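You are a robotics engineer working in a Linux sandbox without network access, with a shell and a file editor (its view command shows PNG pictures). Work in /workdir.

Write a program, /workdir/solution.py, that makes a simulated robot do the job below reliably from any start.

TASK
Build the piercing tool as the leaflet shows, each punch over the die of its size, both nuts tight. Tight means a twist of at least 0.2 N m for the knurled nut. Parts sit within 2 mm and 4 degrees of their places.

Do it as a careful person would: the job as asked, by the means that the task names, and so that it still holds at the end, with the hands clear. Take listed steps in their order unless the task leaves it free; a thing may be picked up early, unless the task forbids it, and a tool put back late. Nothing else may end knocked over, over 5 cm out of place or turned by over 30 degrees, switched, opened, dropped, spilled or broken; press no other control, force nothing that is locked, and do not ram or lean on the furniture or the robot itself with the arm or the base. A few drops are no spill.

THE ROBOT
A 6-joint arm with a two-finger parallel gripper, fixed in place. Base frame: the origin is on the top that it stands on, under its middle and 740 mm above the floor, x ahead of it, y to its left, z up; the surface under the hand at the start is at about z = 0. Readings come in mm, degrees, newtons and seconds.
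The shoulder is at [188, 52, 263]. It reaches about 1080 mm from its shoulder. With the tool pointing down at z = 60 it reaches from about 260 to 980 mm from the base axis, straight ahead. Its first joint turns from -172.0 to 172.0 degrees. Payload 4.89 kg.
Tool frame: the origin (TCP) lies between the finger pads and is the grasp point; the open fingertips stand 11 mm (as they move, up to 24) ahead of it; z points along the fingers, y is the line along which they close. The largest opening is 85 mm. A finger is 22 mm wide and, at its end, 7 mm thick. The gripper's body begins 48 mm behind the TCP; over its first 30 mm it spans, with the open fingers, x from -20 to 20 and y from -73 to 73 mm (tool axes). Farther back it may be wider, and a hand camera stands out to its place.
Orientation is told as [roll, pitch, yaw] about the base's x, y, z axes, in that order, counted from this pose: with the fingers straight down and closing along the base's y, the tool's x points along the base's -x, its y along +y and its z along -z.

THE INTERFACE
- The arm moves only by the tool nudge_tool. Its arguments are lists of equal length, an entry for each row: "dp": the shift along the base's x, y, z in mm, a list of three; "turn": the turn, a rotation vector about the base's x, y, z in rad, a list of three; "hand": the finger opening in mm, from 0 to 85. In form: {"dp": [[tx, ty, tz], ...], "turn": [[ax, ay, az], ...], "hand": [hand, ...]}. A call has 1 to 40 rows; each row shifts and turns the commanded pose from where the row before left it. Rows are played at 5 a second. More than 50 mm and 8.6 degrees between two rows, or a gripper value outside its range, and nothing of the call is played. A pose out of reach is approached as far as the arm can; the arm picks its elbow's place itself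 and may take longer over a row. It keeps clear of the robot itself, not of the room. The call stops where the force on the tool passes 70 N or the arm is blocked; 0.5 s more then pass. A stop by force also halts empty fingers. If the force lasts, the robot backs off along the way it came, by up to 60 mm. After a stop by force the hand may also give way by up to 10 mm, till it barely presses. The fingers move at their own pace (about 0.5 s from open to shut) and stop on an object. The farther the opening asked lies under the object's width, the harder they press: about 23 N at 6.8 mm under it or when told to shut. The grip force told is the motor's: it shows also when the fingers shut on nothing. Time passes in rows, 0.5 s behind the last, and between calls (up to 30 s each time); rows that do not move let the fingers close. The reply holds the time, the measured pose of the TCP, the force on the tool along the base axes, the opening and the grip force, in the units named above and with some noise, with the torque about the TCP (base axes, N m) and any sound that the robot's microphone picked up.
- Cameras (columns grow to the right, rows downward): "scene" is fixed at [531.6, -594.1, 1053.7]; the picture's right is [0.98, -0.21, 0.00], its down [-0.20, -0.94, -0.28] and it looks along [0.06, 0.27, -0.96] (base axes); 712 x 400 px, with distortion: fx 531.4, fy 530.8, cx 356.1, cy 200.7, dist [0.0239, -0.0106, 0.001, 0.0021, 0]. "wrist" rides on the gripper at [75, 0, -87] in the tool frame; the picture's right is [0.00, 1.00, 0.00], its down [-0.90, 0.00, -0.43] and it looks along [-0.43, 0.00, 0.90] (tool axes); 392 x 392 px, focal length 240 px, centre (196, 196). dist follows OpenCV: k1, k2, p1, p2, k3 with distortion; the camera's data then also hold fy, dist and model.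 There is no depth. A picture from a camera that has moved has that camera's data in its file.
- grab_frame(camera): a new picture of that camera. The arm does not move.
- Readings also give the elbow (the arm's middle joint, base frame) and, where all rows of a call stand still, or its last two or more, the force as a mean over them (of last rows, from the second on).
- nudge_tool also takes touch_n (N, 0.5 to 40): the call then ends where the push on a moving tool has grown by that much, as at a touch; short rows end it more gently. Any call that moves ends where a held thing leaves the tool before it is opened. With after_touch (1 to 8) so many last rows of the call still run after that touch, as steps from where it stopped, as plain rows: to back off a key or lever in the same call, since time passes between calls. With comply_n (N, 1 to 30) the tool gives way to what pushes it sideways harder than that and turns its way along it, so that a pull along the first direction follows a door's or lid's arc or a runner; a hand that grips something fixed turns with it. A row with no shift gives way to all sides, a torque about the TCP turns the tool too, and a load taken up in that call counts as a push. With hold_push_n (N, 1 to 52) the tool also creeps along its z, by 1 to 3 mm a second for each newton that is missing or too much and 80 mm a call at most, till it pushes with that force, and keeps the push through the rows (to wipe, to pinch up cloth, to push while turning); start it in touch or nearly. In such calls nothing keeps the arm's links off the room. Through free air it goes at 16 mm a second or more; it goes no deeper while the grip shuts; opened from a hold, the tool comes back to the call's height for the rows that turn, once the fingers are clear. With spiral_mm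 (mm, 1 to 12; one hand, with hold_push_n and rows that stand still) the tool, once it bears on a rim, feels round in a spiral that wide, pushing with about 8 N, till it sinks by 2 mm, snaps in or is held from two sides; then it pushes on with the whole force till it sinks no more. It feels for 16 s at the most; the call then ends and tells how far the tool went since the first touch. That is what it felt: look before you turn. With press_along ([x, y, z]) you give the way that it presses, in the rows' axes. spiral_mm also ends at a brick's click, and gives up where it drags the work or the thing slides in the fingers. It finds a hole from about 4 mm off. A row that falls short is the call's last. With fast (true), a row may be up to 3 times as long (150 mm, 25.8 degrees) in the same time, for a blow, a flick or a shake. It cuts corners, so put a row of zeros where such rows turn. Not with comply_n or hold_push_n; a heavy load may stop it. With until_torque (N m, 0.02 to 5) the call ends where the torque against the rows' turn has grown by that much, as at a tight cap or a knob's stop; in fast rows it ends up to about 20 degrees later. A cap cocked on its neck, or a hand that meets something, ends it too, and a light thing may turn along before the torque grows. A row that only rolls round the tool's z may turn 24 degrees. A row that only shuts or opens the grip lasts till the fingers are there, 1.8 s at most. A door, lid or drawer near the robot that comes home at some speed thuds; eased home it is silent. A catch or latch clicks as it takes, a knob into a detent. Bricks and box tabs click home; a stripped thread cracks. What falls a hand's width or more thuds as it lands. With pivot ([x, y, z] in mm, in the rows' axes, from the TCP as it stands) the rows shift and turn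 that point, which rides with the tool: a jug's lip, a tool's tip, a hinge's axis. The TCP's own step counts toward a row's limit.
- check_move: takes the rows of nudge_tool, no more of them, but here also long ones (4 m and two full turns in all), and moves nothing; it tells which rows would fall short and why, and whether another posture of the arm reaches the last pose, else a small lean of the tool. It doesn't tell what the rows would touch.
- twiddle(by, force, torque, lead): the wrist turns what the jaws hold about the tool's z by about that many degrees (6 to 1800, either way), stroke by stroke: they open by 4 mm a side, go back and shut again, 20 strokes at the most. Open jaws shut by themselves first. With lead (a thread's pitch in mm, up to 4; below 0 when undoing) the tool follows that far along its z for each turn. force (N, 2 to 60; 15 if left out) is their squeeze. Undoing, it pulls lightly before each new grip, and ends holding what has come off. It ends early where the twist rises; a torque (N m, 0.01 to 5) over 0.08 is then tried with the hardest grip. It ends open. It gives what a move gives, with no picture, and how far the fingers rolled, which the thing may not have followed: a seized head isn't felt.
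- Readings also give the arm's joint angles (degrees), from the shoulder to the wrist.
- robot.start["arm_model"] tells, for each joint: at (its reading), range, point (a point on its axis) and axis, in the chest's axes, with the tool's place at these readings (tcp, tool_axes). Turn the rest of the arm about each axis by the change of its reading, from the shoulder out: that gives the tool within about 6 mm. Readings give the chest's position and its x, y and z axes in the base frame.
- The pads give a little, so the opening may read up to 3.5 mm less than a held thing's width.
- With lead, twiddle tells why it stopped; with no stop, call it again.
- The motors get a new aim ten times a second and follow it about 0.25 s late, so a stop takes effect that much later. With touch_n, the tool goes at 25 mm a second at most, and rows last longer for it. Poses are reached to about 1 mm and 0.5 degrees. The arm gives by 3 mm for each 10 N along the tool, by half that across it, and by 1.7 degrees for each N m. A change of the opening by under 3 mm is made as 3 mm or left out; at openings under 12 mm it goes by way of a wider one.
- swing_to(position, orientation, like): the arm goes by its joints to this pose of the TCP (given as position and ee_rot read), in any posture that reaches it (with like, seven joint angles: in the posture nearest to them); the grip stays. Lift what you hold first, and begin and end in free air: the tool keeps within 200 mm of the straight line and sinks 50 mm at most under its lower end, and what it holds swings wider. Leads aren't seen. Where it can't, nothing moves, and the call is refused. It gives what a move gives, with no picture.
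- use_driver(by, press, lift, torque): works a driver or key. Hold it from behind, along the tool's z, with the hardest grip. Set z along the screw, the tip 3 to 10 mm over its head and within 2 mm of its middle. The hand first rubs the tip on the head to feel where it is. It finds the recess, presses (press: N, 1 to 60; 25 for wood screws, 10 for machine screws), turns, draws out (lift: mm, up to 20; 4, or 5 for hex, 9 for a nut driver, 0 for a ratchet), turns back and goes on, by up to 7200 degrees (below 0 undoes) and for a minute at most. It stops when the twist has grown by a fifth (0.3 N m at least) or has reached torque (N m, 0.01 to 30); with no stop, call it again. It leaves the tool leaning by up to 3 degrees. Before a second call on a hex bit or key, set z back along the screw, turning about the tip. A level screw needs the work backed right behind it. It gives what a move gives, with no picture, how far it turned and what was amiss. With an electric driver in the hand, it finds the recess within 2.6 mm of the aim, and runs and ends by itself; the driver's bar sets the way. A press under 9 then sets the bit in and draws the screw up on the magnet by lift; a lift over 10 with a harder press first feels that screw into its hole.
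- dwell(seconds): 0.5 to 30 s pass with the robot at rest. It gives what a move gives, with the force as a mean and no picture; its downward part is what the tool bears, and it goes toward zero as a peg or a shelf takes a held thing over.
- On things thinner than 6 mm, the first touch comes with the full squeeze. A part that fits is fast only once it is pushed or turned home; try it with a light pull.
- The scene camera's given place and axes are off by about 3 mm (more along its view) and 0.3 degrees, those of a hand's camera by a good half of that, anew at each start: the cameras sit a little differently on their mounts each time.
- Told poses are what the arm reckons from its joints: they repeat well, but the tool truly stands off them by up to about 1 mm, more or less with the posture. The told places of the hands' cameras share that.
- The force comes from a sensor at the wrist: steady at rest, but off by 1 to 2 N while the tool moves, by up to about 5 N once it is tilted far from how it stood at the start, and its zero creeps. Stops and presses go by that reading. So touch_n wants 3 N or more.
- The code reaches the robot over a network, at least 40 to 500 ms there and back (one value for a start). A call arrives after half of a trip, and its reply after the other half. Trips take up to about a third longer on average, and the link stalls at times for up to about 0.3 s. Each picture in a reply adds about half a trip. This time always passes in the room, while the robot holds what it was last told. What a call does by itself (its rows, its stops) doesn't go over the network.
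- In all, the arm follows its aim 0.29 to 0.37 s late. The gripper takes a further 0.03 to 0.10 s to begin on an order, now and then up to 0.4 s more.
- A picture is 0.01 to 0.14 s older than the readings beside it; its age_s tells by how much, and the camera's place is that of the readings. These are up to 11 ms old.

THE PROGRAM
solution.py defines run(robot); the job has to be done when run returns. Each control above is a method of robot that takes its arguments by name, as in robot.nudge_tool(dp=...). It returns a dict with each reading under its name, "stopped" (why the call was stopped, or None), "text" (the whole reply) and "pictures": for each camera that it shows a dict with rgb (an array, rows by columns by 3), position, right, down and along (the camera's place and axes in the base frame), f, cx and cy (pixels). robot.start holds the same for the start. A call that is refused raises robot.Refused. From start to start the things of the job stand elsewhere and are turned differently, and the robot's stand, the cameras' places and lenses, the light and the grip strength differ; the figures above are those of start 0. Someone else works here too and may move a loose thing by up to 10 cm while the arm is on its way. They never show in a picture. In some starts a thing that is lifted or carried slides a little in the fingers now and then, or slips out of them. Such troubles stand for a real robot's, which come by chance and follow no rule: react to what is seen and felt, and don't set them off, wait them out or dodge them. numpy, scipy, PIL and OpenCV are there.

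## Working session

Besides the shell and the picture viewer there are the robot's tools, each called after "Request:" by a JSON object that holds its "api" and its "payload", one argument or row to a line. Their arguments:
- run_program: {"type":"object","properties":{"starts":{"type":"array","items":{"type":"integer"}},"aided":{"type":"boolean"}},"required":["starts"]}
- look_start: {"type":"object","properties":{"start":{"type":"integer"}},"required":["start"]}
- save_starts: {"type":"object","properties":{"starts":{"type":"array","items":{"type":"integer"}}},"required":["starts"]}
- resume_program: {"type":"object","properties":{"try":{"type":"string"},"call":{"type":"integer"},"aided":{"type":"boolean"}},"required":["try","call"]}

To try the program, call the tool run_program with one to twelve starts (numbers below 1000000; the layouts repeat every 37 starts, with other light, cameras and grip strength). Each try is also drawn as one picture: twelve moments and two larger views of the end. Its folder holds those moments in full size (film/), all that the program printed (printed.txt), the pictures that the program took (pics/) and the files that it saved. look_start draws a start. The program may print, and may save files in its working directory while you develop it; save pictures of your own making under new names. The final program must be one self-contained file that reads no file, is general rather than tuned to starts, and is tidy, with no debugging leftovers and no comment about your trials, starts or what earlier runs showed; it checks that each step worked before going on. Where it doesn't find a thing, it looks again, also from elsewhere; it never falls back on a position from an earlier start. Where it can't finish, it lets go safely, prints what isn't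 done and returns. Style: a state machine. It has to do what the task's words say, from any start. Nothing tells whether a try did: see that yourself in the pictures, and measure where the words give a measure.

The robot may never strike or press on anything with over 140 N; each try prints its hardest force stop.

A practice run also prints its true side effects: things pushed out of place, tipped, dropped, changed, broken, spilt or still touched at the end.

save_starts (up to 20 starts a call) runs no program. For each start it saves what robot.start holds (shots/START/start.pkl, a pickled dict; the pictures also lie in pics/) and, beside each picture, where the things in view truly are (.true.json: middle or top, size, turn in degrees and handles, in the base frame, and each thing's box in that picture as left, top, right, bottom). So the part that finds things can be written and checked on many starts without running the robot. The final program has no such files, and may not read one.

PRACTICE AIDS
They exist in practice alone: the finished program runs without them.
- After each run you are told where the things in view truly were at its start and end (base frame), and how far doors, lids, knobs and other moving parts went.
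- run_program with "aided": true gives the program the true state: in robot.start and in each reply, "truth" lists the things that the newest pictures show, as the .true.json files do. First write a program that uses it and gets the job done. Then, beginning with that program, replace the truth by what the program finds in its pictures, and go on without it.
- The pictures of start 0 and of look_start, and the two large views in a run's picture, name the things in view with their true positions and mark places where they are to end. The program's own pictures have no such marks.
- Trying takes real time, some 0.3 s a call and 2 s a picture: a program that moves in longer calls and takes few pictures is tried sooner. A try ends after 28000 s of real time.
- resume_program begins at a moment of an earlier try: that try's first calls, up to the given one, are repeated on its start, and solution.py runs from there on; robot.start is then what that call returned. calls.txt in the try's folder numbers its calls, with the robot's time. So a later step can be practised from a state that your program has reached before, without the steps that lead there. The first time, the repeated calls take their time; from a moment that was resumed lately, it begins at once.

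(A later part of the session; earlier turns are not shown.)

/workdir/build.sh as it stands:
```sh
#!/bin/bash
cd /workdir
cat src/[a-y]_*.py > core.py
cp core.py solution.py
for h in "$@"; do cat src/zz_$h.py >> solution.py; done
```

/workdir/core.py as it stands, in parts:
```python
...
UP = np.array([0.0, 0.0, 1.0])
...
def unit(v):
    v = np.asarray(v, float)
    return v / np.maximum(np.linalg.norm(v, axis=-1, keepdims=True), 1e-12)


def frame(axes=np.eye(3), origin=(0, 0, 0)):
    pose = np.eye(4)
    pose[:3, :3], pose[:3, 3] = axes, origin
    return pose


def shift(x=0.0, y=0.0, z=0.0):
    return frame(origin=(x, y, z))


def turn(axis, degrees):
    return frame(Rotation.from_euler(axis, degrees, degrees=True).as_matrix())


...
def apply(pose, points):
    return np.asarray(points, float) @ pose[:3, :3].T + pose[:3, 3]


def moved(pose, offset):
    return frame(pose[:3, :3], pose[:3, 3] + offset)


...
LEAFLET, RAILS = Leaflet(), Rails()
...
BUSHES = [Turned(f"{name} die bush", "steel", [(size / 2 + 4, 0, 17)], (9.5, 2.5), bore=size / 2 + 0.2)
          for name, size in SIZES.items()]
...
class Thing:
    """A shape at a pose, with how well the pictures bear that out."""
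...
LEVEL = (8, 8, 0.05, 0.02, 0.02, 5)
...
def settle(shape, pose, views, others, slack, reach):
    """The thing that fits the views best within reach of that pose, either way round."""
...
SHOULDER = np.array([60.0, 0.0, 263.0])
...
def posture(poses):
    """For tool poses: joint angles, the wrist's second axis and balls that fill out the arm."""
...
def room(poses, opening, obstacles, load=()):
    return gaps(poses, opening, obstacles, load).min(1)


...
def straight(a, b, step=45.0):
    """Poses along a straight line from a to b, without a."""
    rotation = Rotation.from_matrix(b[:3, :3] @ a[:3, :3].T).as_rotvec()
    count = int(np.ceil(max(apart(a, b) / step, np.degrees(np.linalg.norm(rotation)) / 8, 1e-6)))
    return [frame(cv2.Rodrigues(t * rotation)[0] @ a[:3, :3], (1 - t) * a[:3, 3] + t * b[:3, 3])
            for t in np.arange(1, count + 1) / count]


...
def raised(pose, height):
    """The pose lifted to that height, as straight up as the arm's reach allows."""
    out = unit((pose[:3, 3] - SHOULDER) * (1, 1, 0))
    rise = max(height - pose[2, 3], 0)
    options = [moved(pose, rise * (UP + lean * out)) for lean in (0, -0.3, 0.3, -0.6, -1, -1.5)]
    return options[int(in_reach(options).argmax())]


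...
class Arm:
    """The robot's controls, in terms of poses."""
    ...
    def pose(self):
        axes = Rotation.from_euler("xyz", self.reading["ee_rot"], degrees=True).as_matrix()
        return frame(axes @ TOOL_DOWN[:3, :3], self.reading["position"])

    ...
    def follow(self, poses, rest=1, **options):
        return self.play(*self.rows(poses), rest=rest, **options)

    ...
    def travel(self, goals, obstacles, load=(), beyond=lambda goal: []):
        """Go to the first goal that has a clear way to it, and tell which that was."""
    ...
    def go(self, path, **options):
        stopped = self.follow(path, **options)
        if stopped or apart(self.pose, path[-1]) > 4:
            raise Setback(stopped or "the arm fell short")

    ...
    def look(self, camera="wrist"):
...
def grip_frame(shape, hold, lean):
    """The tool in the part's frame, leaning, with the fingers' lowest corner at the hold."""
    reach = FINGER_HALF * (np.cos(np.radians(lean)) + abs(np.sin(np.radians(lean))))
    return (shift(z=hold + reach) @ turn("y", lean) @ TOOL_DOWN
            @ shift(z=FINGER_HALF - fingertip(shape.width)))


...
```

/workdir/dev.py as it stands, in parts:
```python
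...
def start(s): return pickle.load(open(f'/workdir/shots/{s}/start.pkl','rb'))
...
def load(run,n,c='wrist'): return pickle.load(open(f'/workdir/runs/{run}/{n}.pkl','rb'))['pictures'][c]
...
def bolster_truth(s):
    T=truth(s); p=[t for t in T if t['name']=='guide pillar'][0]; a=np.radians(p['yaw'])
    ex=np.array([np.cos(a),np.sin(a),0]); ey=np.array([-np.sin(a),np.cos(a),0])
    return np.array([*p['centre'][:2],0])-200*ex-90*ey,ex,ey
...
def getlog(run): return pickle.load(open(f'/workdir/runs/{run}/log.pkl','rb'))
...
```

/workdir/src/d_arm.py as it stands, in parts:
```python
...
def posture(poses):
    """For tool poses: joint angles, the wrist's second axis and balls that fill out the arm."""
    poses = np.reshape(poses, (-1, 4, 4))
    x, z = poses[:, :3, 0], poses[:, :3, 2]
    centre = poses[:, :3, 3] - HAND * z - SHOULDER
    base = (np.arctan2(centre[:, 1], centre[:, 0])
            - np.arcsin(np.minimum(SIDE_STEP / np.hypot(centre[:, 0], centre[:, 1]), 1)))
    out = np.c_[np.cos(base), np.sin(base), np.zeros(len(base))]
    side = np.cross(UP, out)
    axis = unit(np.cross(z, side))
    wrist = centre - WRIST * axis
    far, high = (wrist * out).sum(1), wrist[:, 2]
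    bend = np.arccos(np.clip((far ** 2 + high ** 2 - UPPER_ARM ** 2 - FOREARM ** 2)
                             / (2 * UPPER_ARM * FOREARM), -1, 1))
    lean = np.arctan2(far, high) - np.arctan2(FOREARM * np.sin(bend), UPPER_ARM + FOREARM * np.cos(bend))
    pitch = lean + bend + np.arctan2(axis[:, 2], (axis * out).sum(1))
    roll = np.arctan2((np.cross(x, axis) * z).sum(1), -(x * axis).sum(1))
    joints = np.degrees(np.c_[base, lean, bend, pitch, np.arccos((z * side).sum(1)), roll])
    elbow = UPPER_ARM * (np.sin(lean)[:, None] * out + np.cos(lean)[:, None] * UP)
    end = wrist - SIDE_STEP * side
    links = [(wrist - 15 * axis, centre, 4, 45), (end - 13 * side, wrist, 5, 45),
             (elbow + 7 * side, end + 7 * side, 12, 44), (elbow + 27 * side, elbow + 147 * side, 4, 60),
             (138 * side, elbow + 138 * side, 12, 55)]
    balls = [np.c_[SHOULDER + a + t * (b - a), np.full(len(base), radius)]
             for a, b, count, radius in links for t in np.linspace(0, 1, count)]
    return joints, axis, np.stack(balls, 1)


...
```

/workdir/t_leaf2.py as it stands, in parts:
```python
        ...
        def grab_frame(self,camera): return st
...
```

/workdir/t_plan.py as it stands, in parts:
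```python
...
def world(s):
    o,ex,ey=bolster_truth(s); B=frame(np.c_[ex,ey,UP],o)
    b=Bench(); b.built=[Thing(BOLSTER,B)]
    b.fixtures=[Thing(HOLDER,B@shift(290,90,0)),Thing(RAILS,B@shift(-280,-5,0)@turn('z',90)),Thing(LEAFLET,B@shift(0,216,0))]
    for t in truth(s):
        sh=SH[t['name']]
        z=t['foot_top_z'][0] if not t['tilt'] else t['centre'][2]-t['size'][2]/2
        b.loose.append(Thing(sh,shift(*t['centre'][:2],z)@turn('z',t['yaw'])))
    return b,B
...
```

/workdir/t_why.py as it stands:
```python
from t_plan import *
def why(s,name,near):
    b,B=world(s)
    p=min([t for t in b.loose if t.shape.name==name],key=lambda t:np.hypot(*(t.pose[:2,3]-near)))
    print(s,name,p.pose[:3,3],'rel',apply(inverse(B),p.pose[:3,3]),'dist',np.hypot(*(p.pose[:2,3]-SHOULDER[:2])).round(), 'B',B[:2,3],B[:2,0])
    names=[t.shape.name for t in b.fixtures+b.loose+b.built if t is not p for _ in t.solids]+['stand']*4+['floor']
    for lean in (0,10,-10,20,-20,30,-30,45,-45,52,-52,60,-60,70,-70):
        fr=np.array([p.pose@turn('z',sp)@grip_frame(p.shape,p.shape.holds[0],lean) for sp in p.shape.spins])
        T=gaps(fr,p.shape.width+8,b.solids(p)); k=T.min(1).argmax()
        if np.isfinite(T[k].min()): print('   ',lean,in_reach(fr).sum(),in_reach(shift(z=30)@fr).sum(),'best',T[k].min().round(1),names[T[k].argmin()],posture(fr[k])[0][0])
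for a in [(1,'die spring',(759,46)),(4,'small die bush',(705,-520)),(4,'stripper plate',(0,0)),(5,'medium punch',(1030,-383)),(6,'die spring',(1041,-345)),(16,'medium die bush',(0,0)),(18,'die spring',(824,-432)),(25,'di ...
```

View /workdir/tmp/m1.png

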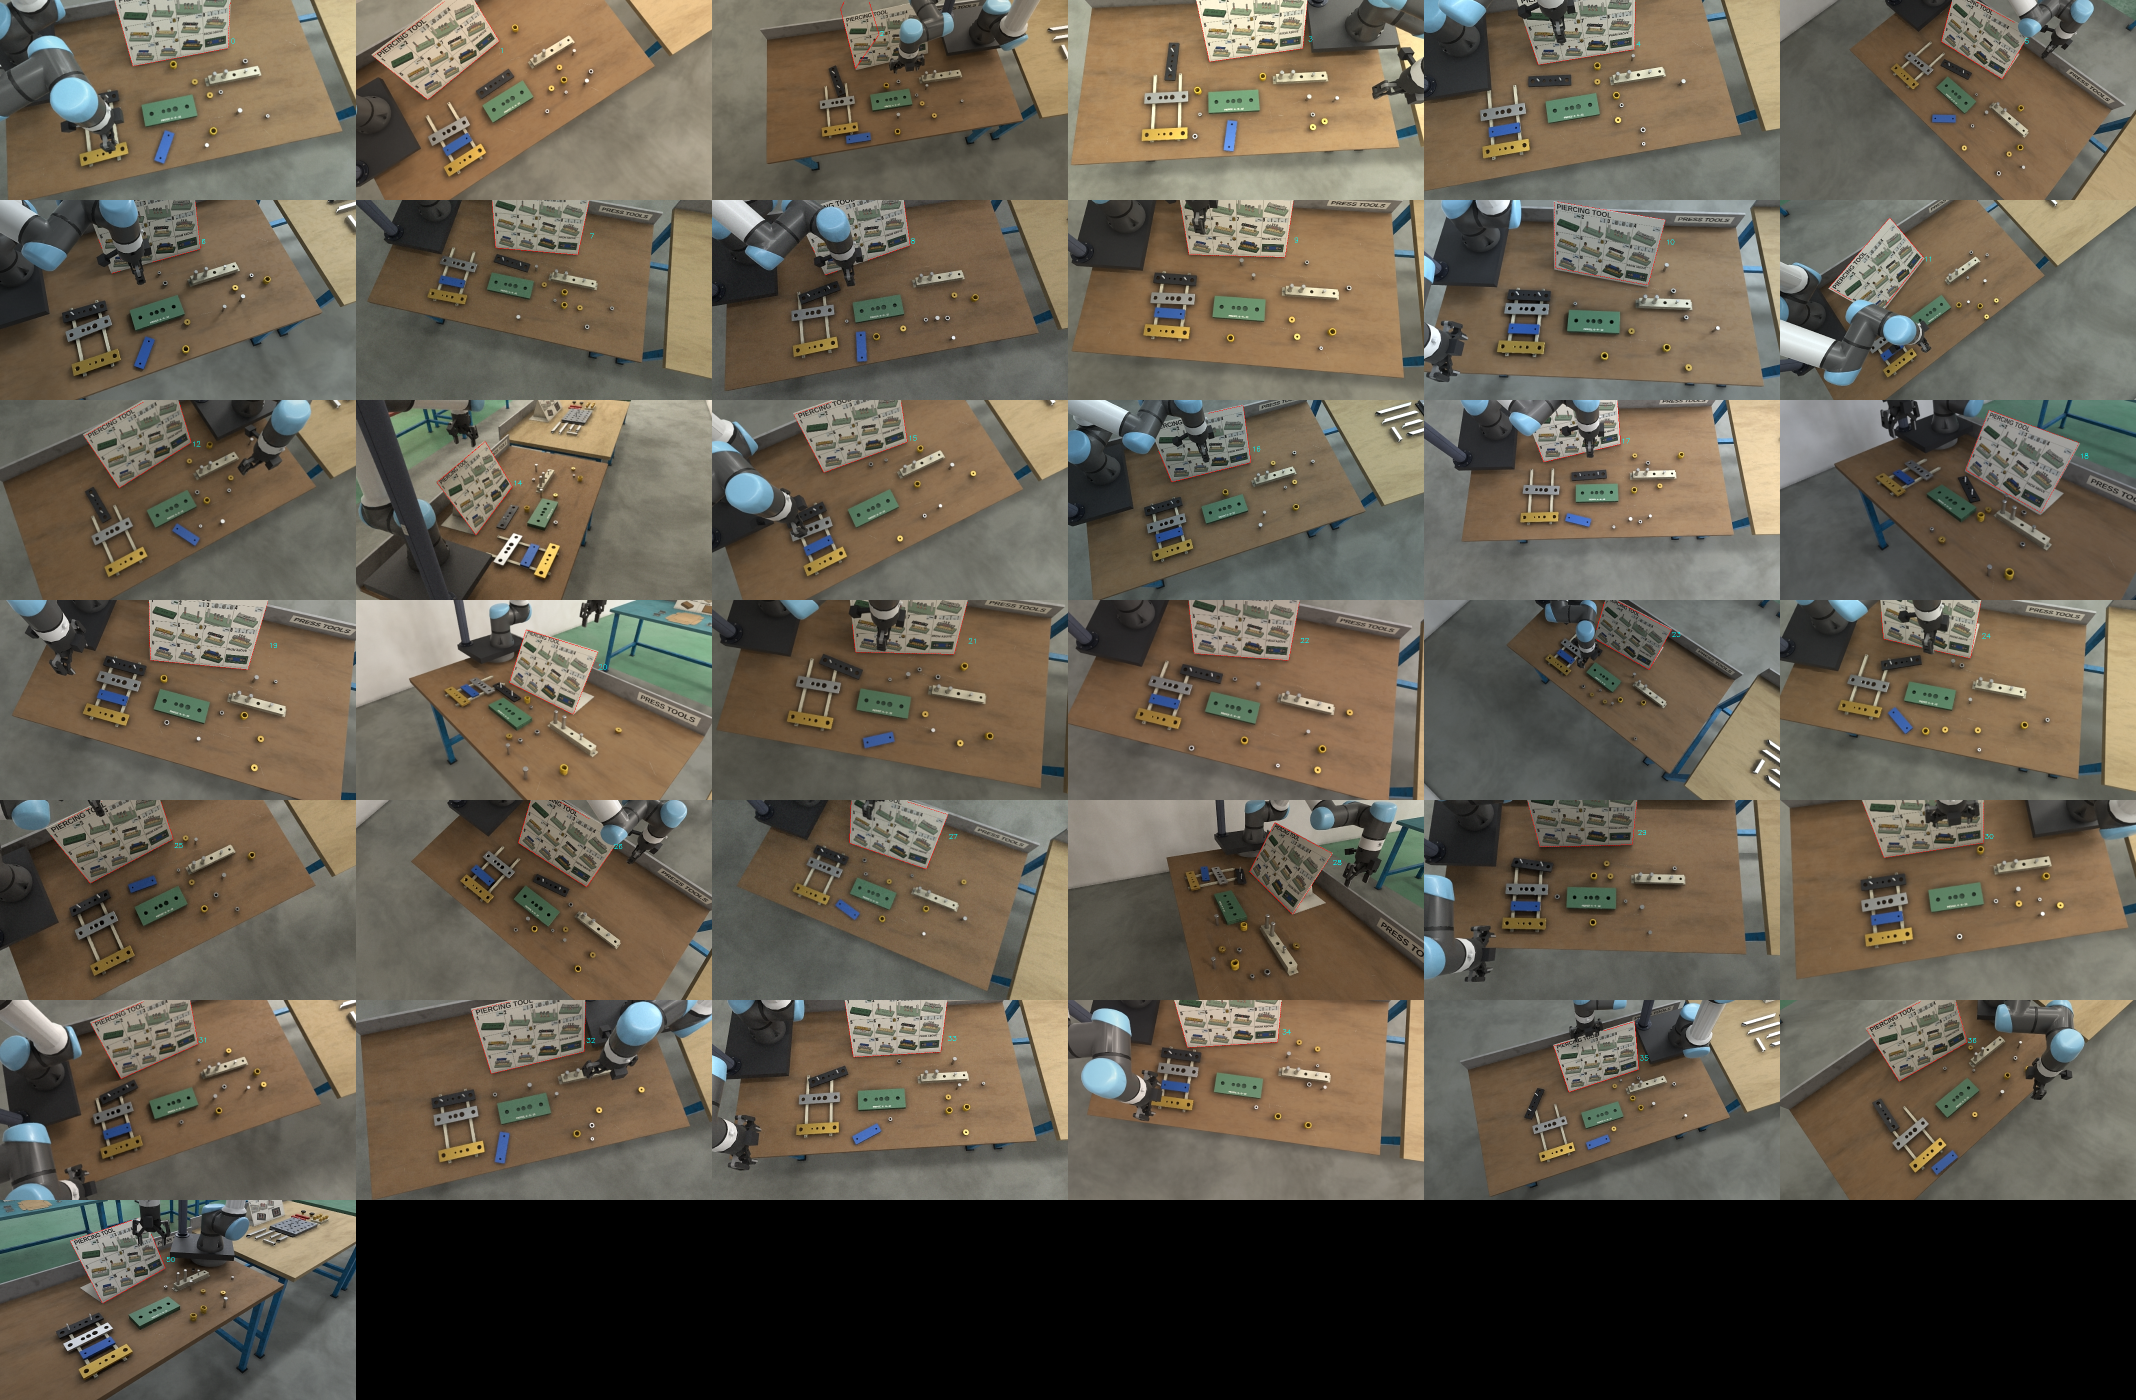

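```bash
cd /workdir && python3 - <<'EOF'
from dev import *
from core import *
L=pickle.load(open('tmp/leaf.pkl','rb'))
o,ex,ey=bolster_truth(2); B=frame(np.c_[ex,ey,UP],o); L[2]=B@shift(48,232,0)@turn('z',5)
pickle.dump(L,open('tmp/leaf.pkl','wb'))
EOF
sed -i "s/Thing(LEAFLET,B@shift(0,216,0))/Thing(LEAFLET,pickle.load(open('tmp\/leaf.pkl','rb'))[s])/" t_plan.py && time python3 t_plan.py
```

```text
0 0 0 5/L20 2 2 2 1 0 0 3 2 2 2 1 0 0 t2
1 0 0 2 2 6/L30 5/L10 1 0 0 1 2 4/L10 4/L10 2 0 0 t3
2 0 1 2 2 2 3 3 0 0 1 5/L10 2 2 1 0 0 t2
3 0 1 2 2 2 1 3 0 0 2/L10 5/L10 4/L10 2 1 0 0 t2
4 0 0 2 2 2 4 1 0 0 1 2 2 2 1 0 0 t2
5 0 0 2 2 [NONE large die bush [ 970. -479.    0.]] 4/L20 10/L30[hover 5] 0 4/L20 1 2 [NONE medium punch [1030. -383.    0.]] 2 1 28/L20[STAGE knurled nut] 30/L30[STAGE knurled nut] t5
6 0 0 2 4/L20 2 2 1 0 6/L45 3 2 2 4/L10 1 0 0 t2
7 0 0 2 4/L20 4/L10 5 1 0 0 1 2 2 2 1 0 0 t3
8 0 0 2 2 2 2 1 0 [NONE die spring [ 971. -357.    0.]] 3 2 4/L10 2 1 0 1 t2
9 0 0 3/L10 2 4/L20 2 1 0 3/L20 3 2 2 2 1 0 0 t2
10 0 0 2 4 2 4 1 0 0 3 2 8/L45 2 1 0 29/L30[STAGE knurled nut] t4
11 0 0 2 7/L30 3 2 1 0 0 3 2 2 4/L10 1 26/L10[STAGE knurled nut] 29/L30[STAGE knurled nut] t4
12 0 1 2 2 2 1 3 0 4/L20 2/L10 5/L10 9/L30 2 1 0 1 t3
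14 0 0 5/L10 2 2 4 1 0 3/L10 1 2 2 2 1 0 29/L30[STAGE knurled nut] t3
15 0 0 2 2 2 3 1 0 0 3 2 2 4/L10 1 0 31/L45[STAGE knurled nut] t3
16 0 0 2 [NONE medium die bush [1062. -221.    0.]] 3/L10 4 1 0 2/L10 3 2 2 2 1 0 26/L10[STAGE knurled nut] t4
17 0 0 2 2 2 3/L10 3/L20 0 2/L10 1 2 2 2 1 0 0 t3
18 0 0 2 2 2 4 1 0 0 0 2 2 2 1 0 0 t3
19 0 0 2 2 2 2 1 0 0 3 2 2 2 1 0 28/L20[STAGE knurled nut] t3
20 0 0 2 2 2 2 1 0 3/L20 0 2 2 4/L10 1 0 0 t2
21 0 0 2 2 2 2 1 0 5/L30 2 2 2 2 1 0 26/L10[STAGE knurled nut] t4
22 0 0 2 2 2 3 1 0 3/L20 1 2 2 2 1 28/L20[STAGE knurled nut] 32/L30[STAGE knurled nut] t3
23 0 0 2 [NONE medium die bush [ 934. -515.    0.]] 2 4 1 0 0 2 2 2 2 1 0 0 t2
24 0 0 2 8/L30 2 4 1 0 3/L10 2 2 2 2 1 0 0 t2
25 0 0 2 4/L10 2 3 1 0 8/L45 4/L10 2 2 2 1 0 0 t3
26 0 0 2 2 2 3 1 0 3/L20 1 2 2 2 1 0 26/L10[STAGE knurled nut] t4
27 0 0 2 2 2 2 1 0 0 3 2 2 5/L20 1 0 0 t2
28 0 0 5/L20 2 3/L10 2 1 0 2/L10 3 2 3/L10 2 1 0 0 t2
29 0 0 2 2 2 2 1 0 0 4 2 2 2 1 0 0 t2
30 0 1 2 2 2 1 3 0 3 0 5/L10 2 2 0 0 0 t2
31 0 0 2 2 2 4 1 0 4/L10 4 2 2 2 1 0 28/L20[STAGE knurled nut] t4
32 0 1 2 2 2 1 3 0 8/L45[hover -8] 0 5/L10 2 2 1 0 3 t3
33 0 0 6/L30 2 2 2 1 0 3/L10 3 2 2 2 1 0 28/L20[STAGE knurled nut] t4
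34 0 0 2 2 2 2 1 0 3/L20 3 2 4 2 1 0 0 t2
35 0 1 3/L10 4/L10 6/L20 1 3 0 0 1 5/L10 2 2 1 0 0 t3
36 1 2 2 2 3 1 0 0 0 1 6/L20 5/L10 2 1 0 3 t2
50 2 3 7/L30 3 11/L45[hover -0] 1 0 0 0 0 7/L30 4/L10 2 0 2 2 t3
real	1m46.982s
user	1m46.277s
sys	0m0.040s
```

```bash
cd /workdir && sed -i '$d' t_why.py && cat >> t_why.py <<'EOF'
if __name__=='__main__':
  for a in [(5,'large die bush',(0,0)),(5,'medium punch',(1030,-383)),(8,'die spring',(971,-357)),(16,'medium die bush',(0,0)),(23,'medium die bush',(0,0))]: why(*a)
EOF
python3 t_why.py
```

```text
5 large die bush [ 970. -479.    0.] rel [ 420. -149.    0.] dist 1028.0 B [ 550. -330.] [1. 0.]
    30 2 2 best -40.0 leaflet [-36.6  85.9  18.4 133.9  84.7 170.8]
    -30 3 3 best -40.0 leaflet [-36.6  85.9  18.4 133.9  84.7  -9.2]
    45 3 3 best -35.6 leaflet [-40.2  82.7  34.2 158.   69.8 158.4]
    -45 5 5 best -31.7 leaflet [-37.2  82.1  36.3 162.8  82.1  -8. ]
    52 3 4 best -38.6 leaflet [-40.9  84.   36.6 168.6  66.8 160.5]
    -52 5 6 best -35.3 leaflet [-37.5  83.3  38.8 173.6  81.   -7.1]
    60 3 4 best -45.0 leaflet [-41.6  87.2  36.1 179.4  63.8 163.5]
    -60 5 6 best -43.0 leaflet [-37.8  86.3  38.7 184.4  79.8  -6. ]
    70 2 3 best -51.3 leaflet [-45.7 100.1  14.8 175.5  44.2 158. ]
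    -70 4 5 best -50.9 leaflet [-38.1  92.1  33.8 195.5  78.7  -4.2]
5 medium punch [1030. -383.    0.] rel [480. -53.   0.] dist 1043.0 B [ 550. -330.] [1. 0.]
    45 4 4 best -25.7 leaflet [-31.6  81.4  31.7 157.   79.  168.8]
    -45 5 5 best -23.8 leaflet [-28.5  82.3  29.9 157.2  91.8   1.8]
    52 4 4 best -28.3 leaflet [-32.   82.1  35.3 168.3  77.4 170. ]
    -52 5 5 best -26.5 leaflet [-28.4  83.   33.5 168.5  92.    1.6]
    60 3 3 best -39.8 leaflet [-36.   86.4  31.4 172.6  60.2 160.7]
    -60 5 5 best -37.0 leaflet [-32.4  84.6  36.  179.6  75.8  -8.4]
    70 1 1 best -45.7 leaflet [-36.8  93.   25.  183.8  56.7 166.1]
    -70 4 4 best -45.7 leaflet [-36.8  93.   25.  183.8  56.7 -13.9]
8 die spring [ 971. -357.    0.] rel [421. -27.   0.] dist 978.0 B [ 550. -330.] [1. 0.]
    20 5 5 best -14.3 leaflet [-31.1  78.2  30.  127.   82.9 160. ]
    -20 6 6 best -13.1 leaflet [-29.7  78.1  30.6 128.6  88.4  -4.4]
    30 7 7 best -1.2 leaflet [-32.1  74.2  43.8 146.1  79.1 160.6]
    -30 8 8 best -0.5 leaflet [-29.9  74.3  44.1 148.3  87.5  -4.3]
    45 7 7 best -1.9 leaflet [-33.6  74.5  53.7 170.7  73.6 162.9]
    -45 8 8 best -1.9 leaflet [-33.6  74.5  53.7 170.7  73.6 -17.1]
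    52 6 6 best -6.2 leaflet [-37.4  77.3  51.6 172.3  57.9 150.7]
    -52 8 8 best -6.2 leaflet [-37.4  77.3  51.6 172.3  57.9 -29.3]
    60 6 6 best -11.3 leaflet [-40.9  82.9  43.2 166.2  40.8 138. ]
    -60 8 8 best -20.5 floor [-38.4  80.9  50.6 183.1  53.5 -25.3]
    70 4 5 best -31.5 knurled nut [-42.1  90.5  35.6 178.2  33.9 147.1]
    -70 6 7 best -45.0 floor [-35.4  85.4  50.7 204.1  66.2  -9.2]
16 medium die bush [1062. -221.    0.] rel [512. 109.   0.] dist 1026.0 B [ 550. -330.] [1. 0.]
    30 1 1 best -35.7 leaflet [-23.   85.9  18.1 131.6  77.8 158. ]
    -30 3 3 best -31.9 leaflet [-20.9  85.1  20.2 135.1  86.   -6.9]
    45 4 4 best -20.8 leaflet [-24.5  82.   35.9 159.7  71.6 160.6]
    -45 6 6 best -18.0 leaflet [-21.4  81.6  37.2 163.6  84.   -6. ]
    52 4 4 best -28.5 guide pillar [-25.2  83.3  38.3 170.4  68.9 162.5]
    -52 6 6 best -25.1 guide pillar [-21.7  82.9  39.7 174.3  83.2  -5.4]
    60 4 4 best -33.0 leaflet [-31.3  95.7  13.7 147.3  39.3 135.2]
    -60 6 6 best -33.0 leaflet [-31.3  95.7  13.7 147.3  39.3 -44.8]
    70 2 3 best -41.3 leaflet [-30.   97.6  20.3 179.9  46.6 159.9]
    -70 4 5 best -41.3 floor [-30.   97.6  20.3 179.9  46.6 -20.1]
23 medium die bush [ 934. -515.    0.] rel [ 384. -185.    0.] dist 1014.0 B [ 550. -330.] [1. 0.]
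    30 3 3 best -19.0 leaflet [-40.5  81.5  27.6 137.6  80.4 162.9]
    -30 4 4 best -19.0 leaflet [-40.5  81.5  27.6 137.6  80.4 -17.1]
    45 5 5 best -7.7 leaflet [-46.7  84.2  28.2 141.8  54.2 133.9]
    -45 6 6 best -7.7 leaflet [-46.7  84.2  28.2 141.8  54.2 -46.1]
    52 5 5 best -5.4 leaflet [-47.9  85.5  30.4 150.9  48.7 136.7]
    -52 6 6 best -5.4 leaflet [-47.9  85.5  30.4 150.9  48.7 -43.3]
    60 4 4 best -6.3 leaflet [-49.   89.3  28.7 160.5  42.7 141.3]
    -60 6 6 best -16.8 floor [-46.4  85.7  38.8 177.3  55.9 -23. ]
    70 2 3 best -27.9 floor [-50.1  99.1  15.9 169.8  36.3 150.3]
    -70 5 6 best -41.3 floor [-43.3  89.9  38.9 197.3  69.1  -8. ]
```

```bash
cd /workdir && python3 - <<'EOF'
from t_plan import *
for s in (5,8,16,23,17,1,26,24,34):
    b,B=world(s); L=b.fixtures[2].pose
    c=apply(L@LEAFLET.board,[(-210,297,0),(210,297,0)])
    print(s,c, np.hypot(c[0,0]-60,c[0,1]).round(), start(s)['joint angles'])
log=getlog('012_start5')
for e in log:
    for t in e['truth'] or []:
        if 'leaf' in t['name']: print(e['tag'],t); break
e=log[0]; im=cv2.resize(e['pic']['rgb'][...,::-1],None,fx=2,fy=2,interpolation=cv2.INTER_CUBIC)
im2=cv2.resize(log[2]['pic']['rgb'][...,::-1],None,fx=2,fy=2,interpolation=cv2.INTER_CUBIC)
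cv2.imwrite('tmp/m1.png',np.hstack([im[:784,500:],im2]))
EOF
```

```text
5 [[231.6   2.3 263.3]
 [647.1  63.3 263.3]] 172.0 [-1.3, 37.9, 0.0, 82.8, 120.7, 89.9, -1.2]
8 [[303.1  17.9 263.3]
 [715.  100.  263.3]] 244.0 [-46.4, 3.3, 0.0, 118.1, 121.4, 90.0, -46.4]
16 [[336.5  35.  263.2]
 [756.2  18.8 263.3]] 279.0 [-33.9, 3.5, 0.0, 111.7, 115.2, 90.0, -33.9]
23 [[313.7  -7.8 263.2]
 [731.3  37.  263.2]] 254.0 [-55.2, 14.3, 0.0, 101.6, 115.9, 90.0, -55.2]
17 [[241.1  -4.8 263.3]
 [650.2  90.2 263.3]] 181.0 [-39.3, 5.6, 0.0, 107.6, 113.1, 90.0, -39.4]
1 [[228.9 115.2 263.3]
 [643.5 182.3 263.3]] 204.0 [7.5, 13.0, 0.0, 89.1, 102.1, 90.0, 7.4]
26 [[259.5  19.1 263.3]
 [678.7  45.5 263.3]] 200.0 [-3.2, 37.5, 0.0, 83.7, 121.1, 90.0, -3.2]
24 [[278.6 141.9 263.2]
 [698.1 121.2 263.3]] 261.0 [-28.9, 5.2, 0.0, 103.5, 108.7, 90.1, -29.0]
34 [[250.4 -34.7 263.3]
 [662.   48.8 263.3]] 194.0 [-77.0, 5.5, 0.0, 102.9, 108.4, 90.0, -77.0]
```

View /workdir/tmp/m1.png

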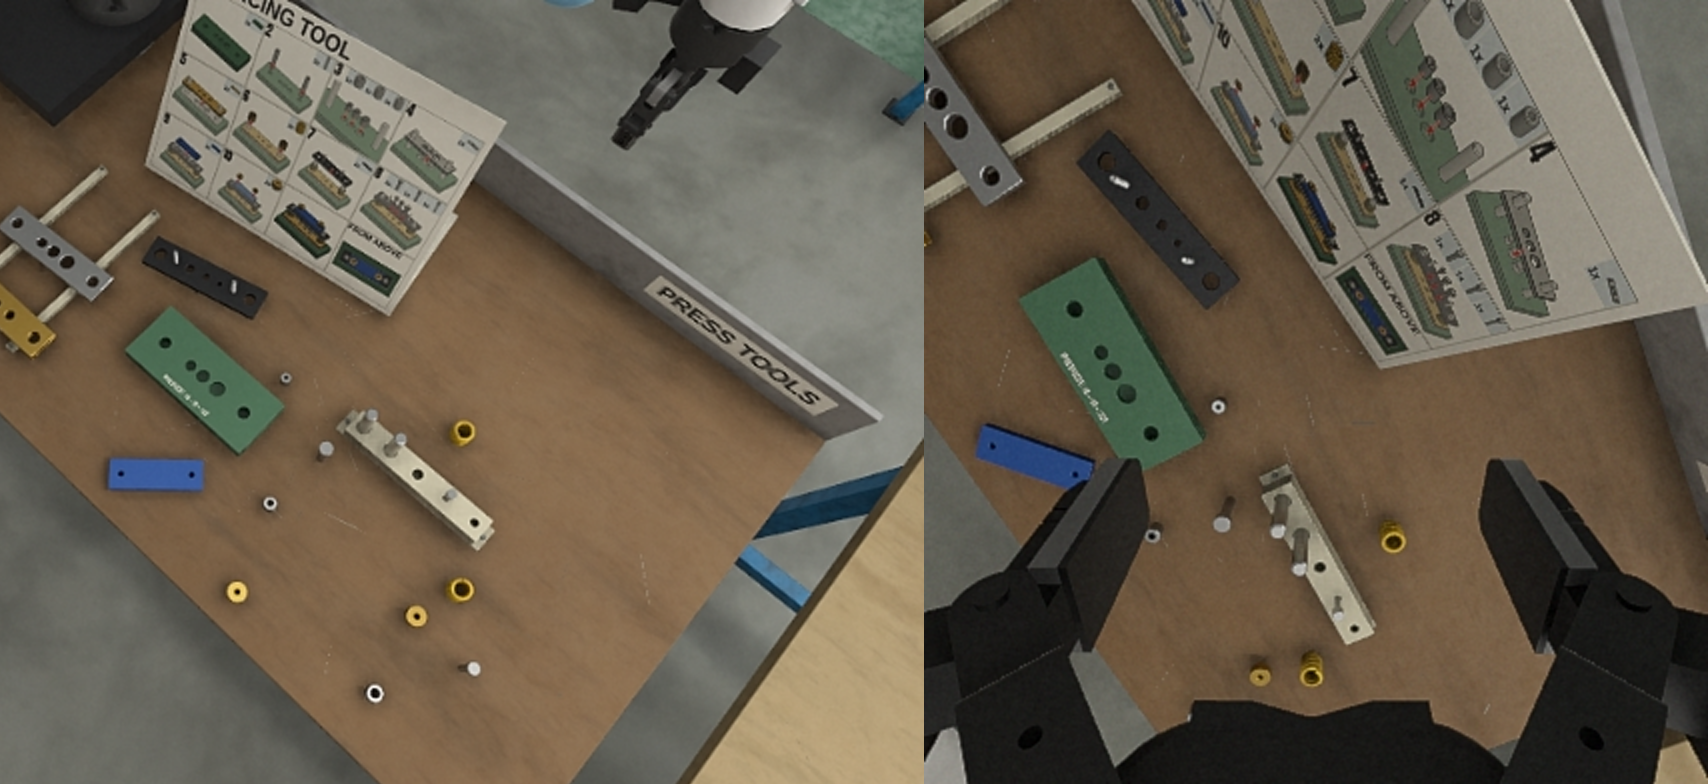

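```bash
cd /workdir && cat > src/zz_far.py <<'EOF'


import pickle
np.set_printoptions(precision=1, suppress=True, linewidth=200)
def run(robot):
    arm = Arm(robot)
    L = Thing(LEAFLET, pickle.load(open('/workdir/tmp/leaf.pkl', 'rb'))[5])
    arm.go(straight(arm.pose, raised(arm.pose, 335)))
    part = Thing(BUSHES[2], shift(970, -479, 0))
    frames = np.array([part.pose @ turn('z', s) @ grip_frame(part.shape, 9.5, -42) for s in range(0, 360, 5)])
    g = room(frames, 34, L.solids); G = frames[g.argmax()]; print(g.max(), posture(G)[0])
    arm.hand = 34
    out = unit((G[:3, 3] - SHOULDER) * (1, 1, 0))
    H = moved(G, 60 * UP - 120 * out)
    print(room([H], 34, L.solids))
    arm.travel([H], L.solids)
    def rep(tag):
        o = robot.grab_frame(camera='scene')
        v = arm.look('scene')
        l = settle(LEAFLET, L.pose, [v], (), LEVEL, 20)
        print(tag, arm.pose[:3, 3], arm.reading['joint angles'], arm.reading['stopped'], arm.force, 'gap', room([arm.pose], 34, L.solids), 'leaflet', l.pose[:3, 3], round(l.score, 2))
    rep('H')
    for P in (moved(G, 40 * UP - 80 * out), moved(G, 40 * UP - 50 * out), moved(G, 40 * UP - 25 * out), moved(G, 40 * UP), moved(G, 15 * UP), G):
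        print('want', P[:3, 3], arm.follow(straight(arm.pose, P), rest=2, touch_n=8)); rep('at')
    arm.follow(straight(arm.pose, moved(G, 40 * UP)) + straight(moved(G, 40 * UP), H)); rep('back')
EOF
./build.sh far
```

```text
(no output)
```

Request:
{"api": "run_program", "payload": {
  "starts": [5],
  "aided": true
}}

```text
start 5: the program ran to its end; ended at 34 s after 26 calls; force stops 0; side effects: none; picture: runs/013_start5/film.png
truly, at the start (base frame, mm): guide pillar middle [750.0, -240.0, 48.0], turned 0.0 degrees; guide pillar middle [795.0, -240.0, 48.0], turned 0.0 degrees; small die bush middle [629.0, -254.0, 9.0], turned -70.0 degrees; medium die bush middle [728.0, -395.0, 9.0], turned -5.0 degrees; large die bush middle [970.0, -479.0, 9.0], turned 79.0 degrees; die plate middle [268.0, -338.0, 15.0], turned 4.0 degrees; stripper plate middle [270.0, -446.0, 15.0], turned 0.0 degrees; die spring middle [848.0, -154.0, 15.0], turned -101.0 degrees; die spring middle [969.0, -315.0, 15.0], turned 125.0 degrees; punch plate middle [444.0, -216.0, 19.0], turned -166.0 degrees; small punch middle [885.0, -240.0, 31.0], turned 0.0 degrees; medium punch middle [1030.0, -383.0, 27.0], turned -16.0 degrees; large punch middle [735.0, -301.0, 27.0], turned -166.0 degrees; backing plate middle [594.0, -467.0, 5.0], turned 42.0 degrees; knurled nut middle [950.0, -376.0, 9.0], turned 48.0 degrees; knurled nut middle [772.0, -505.0, 9.0], turned 172.0 degrees
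truly, at the end (base frame, mm): guide pillar middle [750.0, -240.0, 48.0], turned 0.0 degrees; guide pillar middle [795.0, -240.0, 48.0], turned 0.0 degrees; medium die bush middle [728.0, -395.0, 9.0], turned -5.0 degrees; large die bush middle [970.0, -479.0, 9.0], turned 79.0 degrees; die plate middle [268.0, -338.0, 15.0], turned 4.0 degrees; stripper plate middle [270.0, -446.0, 15.0], turned 0.0 degrees; die spring middle [848.0, -154.0, 15.0], turned -101.0 degrees; die spring middle [969.0, -315.0, 15.0], turned 125.0 degrees; punch plate middle [444.0, -216.0, 19.0], turned -166.0 degrees; small punch middle [885.0, -240.0, 31.0], turned 0.0 degrees; medium punch middle [1030.0, -383.0, 27.0], turned -16.0 degrees; backing plate middle [594.0, -467.0, 5.0], turned 42.0 degrees; knurled nut middle [950.0, -376.0, 9.0], turned 48.0 degrees; knurled nut middle [772.0, -505.0, 9.0], turned 172.0 degrees; tool bolster middle [550.0, -330.0, 11.0], turned 0.0 degrees
-29.430425031015027 [[-35.3  82.5  33.3 157.8  89.8  -0.2]]
[20.8]
H [ 856.2 -418.8   93.7] [-36.7, 59.9, 0.0, 73.5, 175.2, 88.5, -1.2] None [ 2.6  0.6 -0.7] gap [20.3] leaflet [ 462.8 -105.8    0. ] 0.52
want [ 891.9 -436.7   74.9] None
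at [ 891.9 -435.6   74.6] [-36.0, 66.2, 0.0, 63.0, 171.3, 89.6, -0.8] None [ 2.1  0.4 -0.5] gap [10.4] leaflet [ 463.8 -107.3    0. ] 0.5
want [ 918.4 -450.6   74.9] None
at [ 918.2 -450.6   75.1] [-35.7, 70.0, 0.0, 54.3, 166.4, 89.7, -0.6] None [1.9 0.6 0.1] gap [1.5] leaflet [ 463.7 -107.2    0. ] 0.49
want [ 940.6 -462.3   74.9] None
at [ 940.5 -462.2   74.6] [-35.6, 73.8, 0.0, 45.9, 161.8, 89.5, -0.2] None [ 2.5  0.1 -0.6] gap [-8.1] leaflet [ 463.7 -107.2    0. ] 0.49
want [ 962.7 -473.9   74.9] None
at [ 962.9 -474.8   79. ] [-35.4, 78.3, 0.0, 35.4, 155.5, 89.6, -0.6] None [ 2.2  0.5 -0.4] gap [-19.] leaflet [ 463.3 -105.1    0. ] 0.5
want [ 962.7 -473.9   49.9] stopped in row 1: the arm was blocked (upper arm on something outside); the commanded pose is now the measured one
at [ 963.8 -476.3   68.7] [-35.3, 79.6, 0.0, 34.3, 156.0, 90.0, -0.1] stopped in row 1: the arm was blocked (upper arm on something outside); the commanded pose is now the measured one [ 2.2  0.8 -0.3] gap [-22.2] leaflet [ 462.6 -105.5    0. ] 0.51
want [ 962.7 -473.9   34.9] stopped in row 1: the arm was blocked (upper arm on something outside); the commanded pose is now the measured one
at [ 964.5 -477.2   69.7] [-35.4, 79.7, 0.0, 34.1, 156.3, 89.9, 0.0] stopped in row 1: the arm was blocked (upper arm on something outside); the commanded pose is now the measured one [ 2.7  0.9 -1.4] gap [-22.6] leaflet [ 462.6 -107.     0. ] 0.5
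back [ 857.  -418.1   94.8] [-36.5, 59.9, 0.0, 73.4, 175.3, 89.0, -0.9] None [ 1.8  0.3 -0.9] gap [20.7] leaflet [ 463.4 -107.9    0. ] 0.52
```

```bash
cd /workdir && python3 - <<'EOF'
p='src/d_arm.py'; s=open(p).read()
old=s[s.index("    links = [(wrist - 15"):s.index("    balls = [np.c_[SHOULDER + a")]
new='''    links = [(wrist - 15 * axis, centre, 4, 45), (end - 13 * side, wrist, 5, 45),
             (elbow + 7 * side, end + 7 * side, 12, 44), (elbow + 27 * side, elbow + 147 * side, 4, 60),
             (138 * side, 138 * side + 0.15 * elbow, 3, 56), (138 * side + 0.85 * elbow, 138 * side + elbow, 3, 56),
             (138 * side + 0.2 * elbow, 138 * side + 0.8 * elbow, 15, 40)]
'''
s=s.replace(old,new); open(p,'w').write(s)
EOF
./build.sh; python3 t_plan.py 1 5 8 16 17 22 23 24 25 26 34; python3 t_why.py 2>&1 | awk '/^5 med|^16/{p=1} /^8 |^23/{p=0} p'
```

```text
1 0 0 2 2 5/L20 5/L10 1 0 0 1 2 2 3/L10 2 0 0 t3
5 0 0 2 2 [NONE large die bush [ 970. -479.    0.]] 4/L20 31/L45[STAGE stripper plate] 0 3/L20 1 2 [NONE medium punch [1030. -383.    0.]] 2 1 0 28/L20[STAGE knurled nut] t4
8 0 0 2 2 2 2 1 0 5/L20 3 2 4/L10 2 1 0 0 t2
16 0 0 2 [NONE medium die bush [1062. -221.    0.]] 3/L10 4 1 0 2/L10 3 2 2 2 1 0 4 t2
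17 0 0 2 2 2 3/L10 4/L20 0 2/L10 1 2 2 2 1 0 0 t2
22 0 0 2 2 2 3 1 0 2/L10 1 2 2 2 1 28/L20[STAGE knurled nut] 28/L20[STAGE knurled nut] t4
23 0 0 2 31/L45[STAGE medium die bush] 2 4 1 0 0 2 2 2 2 1 0 0 t3
24 0 0 2 8/L30 2 4 1 0 3/L10 2 2 2 2 1 0 0 t2
25 0 0 2 4/L10 2 3 1 0 5/L30 4/L10 2 2 2 1 0 0 t2
26 0 0 2 2 2 3 1 0 3/L10 1 2 2 2 1 0 0 t2
34 0 0 2 2 2 2 1 0 2/L10 3 2 4 2 1 0 0 t2
5 medium punch [1030. -383.    0.] rel [480. -53.   0.] dist 1043.0 B [ 550. -330.] [1. 0.]
    45 4 4 best -10.7 leaflet [-31.6  81.4  31.7 157.   79.  168.8]
    -45 5 5 best -10.7 leaflet [-31.6  81.4  31.7 157.   79.  -11.2]
    52 4 4 best -13.2 leaflet [-32.   82.1  35.3 168.3  77.4 170. ]
    -52 5 5 best -13.2 leaflet [-32.   82.1  35.3 168.3  77.4 -10. ]
    60 3 3 best -28.9 leaflet [-36.   86.4  31.4 172.6  60.2 160.7]
    -60 5 5 best -21.9 leaflet [-32.4  84.6  36.  179.6  75.8  -8.4]
    70 1 1 best -40.6 leaflet [-36.8  93.   25.  183.8  56.7 166.1]
    -70 4 4 best -39.3 leaflet [-32.8  90.2  31.8 191.2  74.2  -5.9]
16 medium die bush [1062. -221.    0.] rel [512. 109.   0.] dist 1026.0 B [ 550. -330.] [1. 0.]
    30 1 1 best -21.6 leaflet [-23.   85.9  18.1 131.6  77.8 158. ]
    -30 3 3 best -18.1 leaflet [-20.9  85.1  20.2 135.1  86.   -6.9]
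    45 4 4 best -5.7 leaflet [-24.5  82.   35.9 159.7  71.6 160.6]
    -45 6 6 best -3.9 leaflet [-21.4  81.6  37.2 163.6  84.   -6. ]
    52 4 4 best -14.4 leaflet [-30.1  91.5  16.6 138.9  45.8 130.7]
    -52 6 6 best -14.4 leaflet [-30.1  91.5  16.6 138.9  45.8 -49.3]
    60 4 4 best -18.1 leaflet [-31.3  95.7  13.7 147.3  39.3 135.2]
    -60 6 6 best -18.1 leaflet [-31.3  95.7  13.7 147.3  39.3 -44.8]
    70 2 3 best -38.9 holder [-30.   97.6  20.3 179.9  46.6 159.9]
    -70 4 5 best -41.3 floor [-30.   97.6  20.3 179.9  46.6 -20.1]
```

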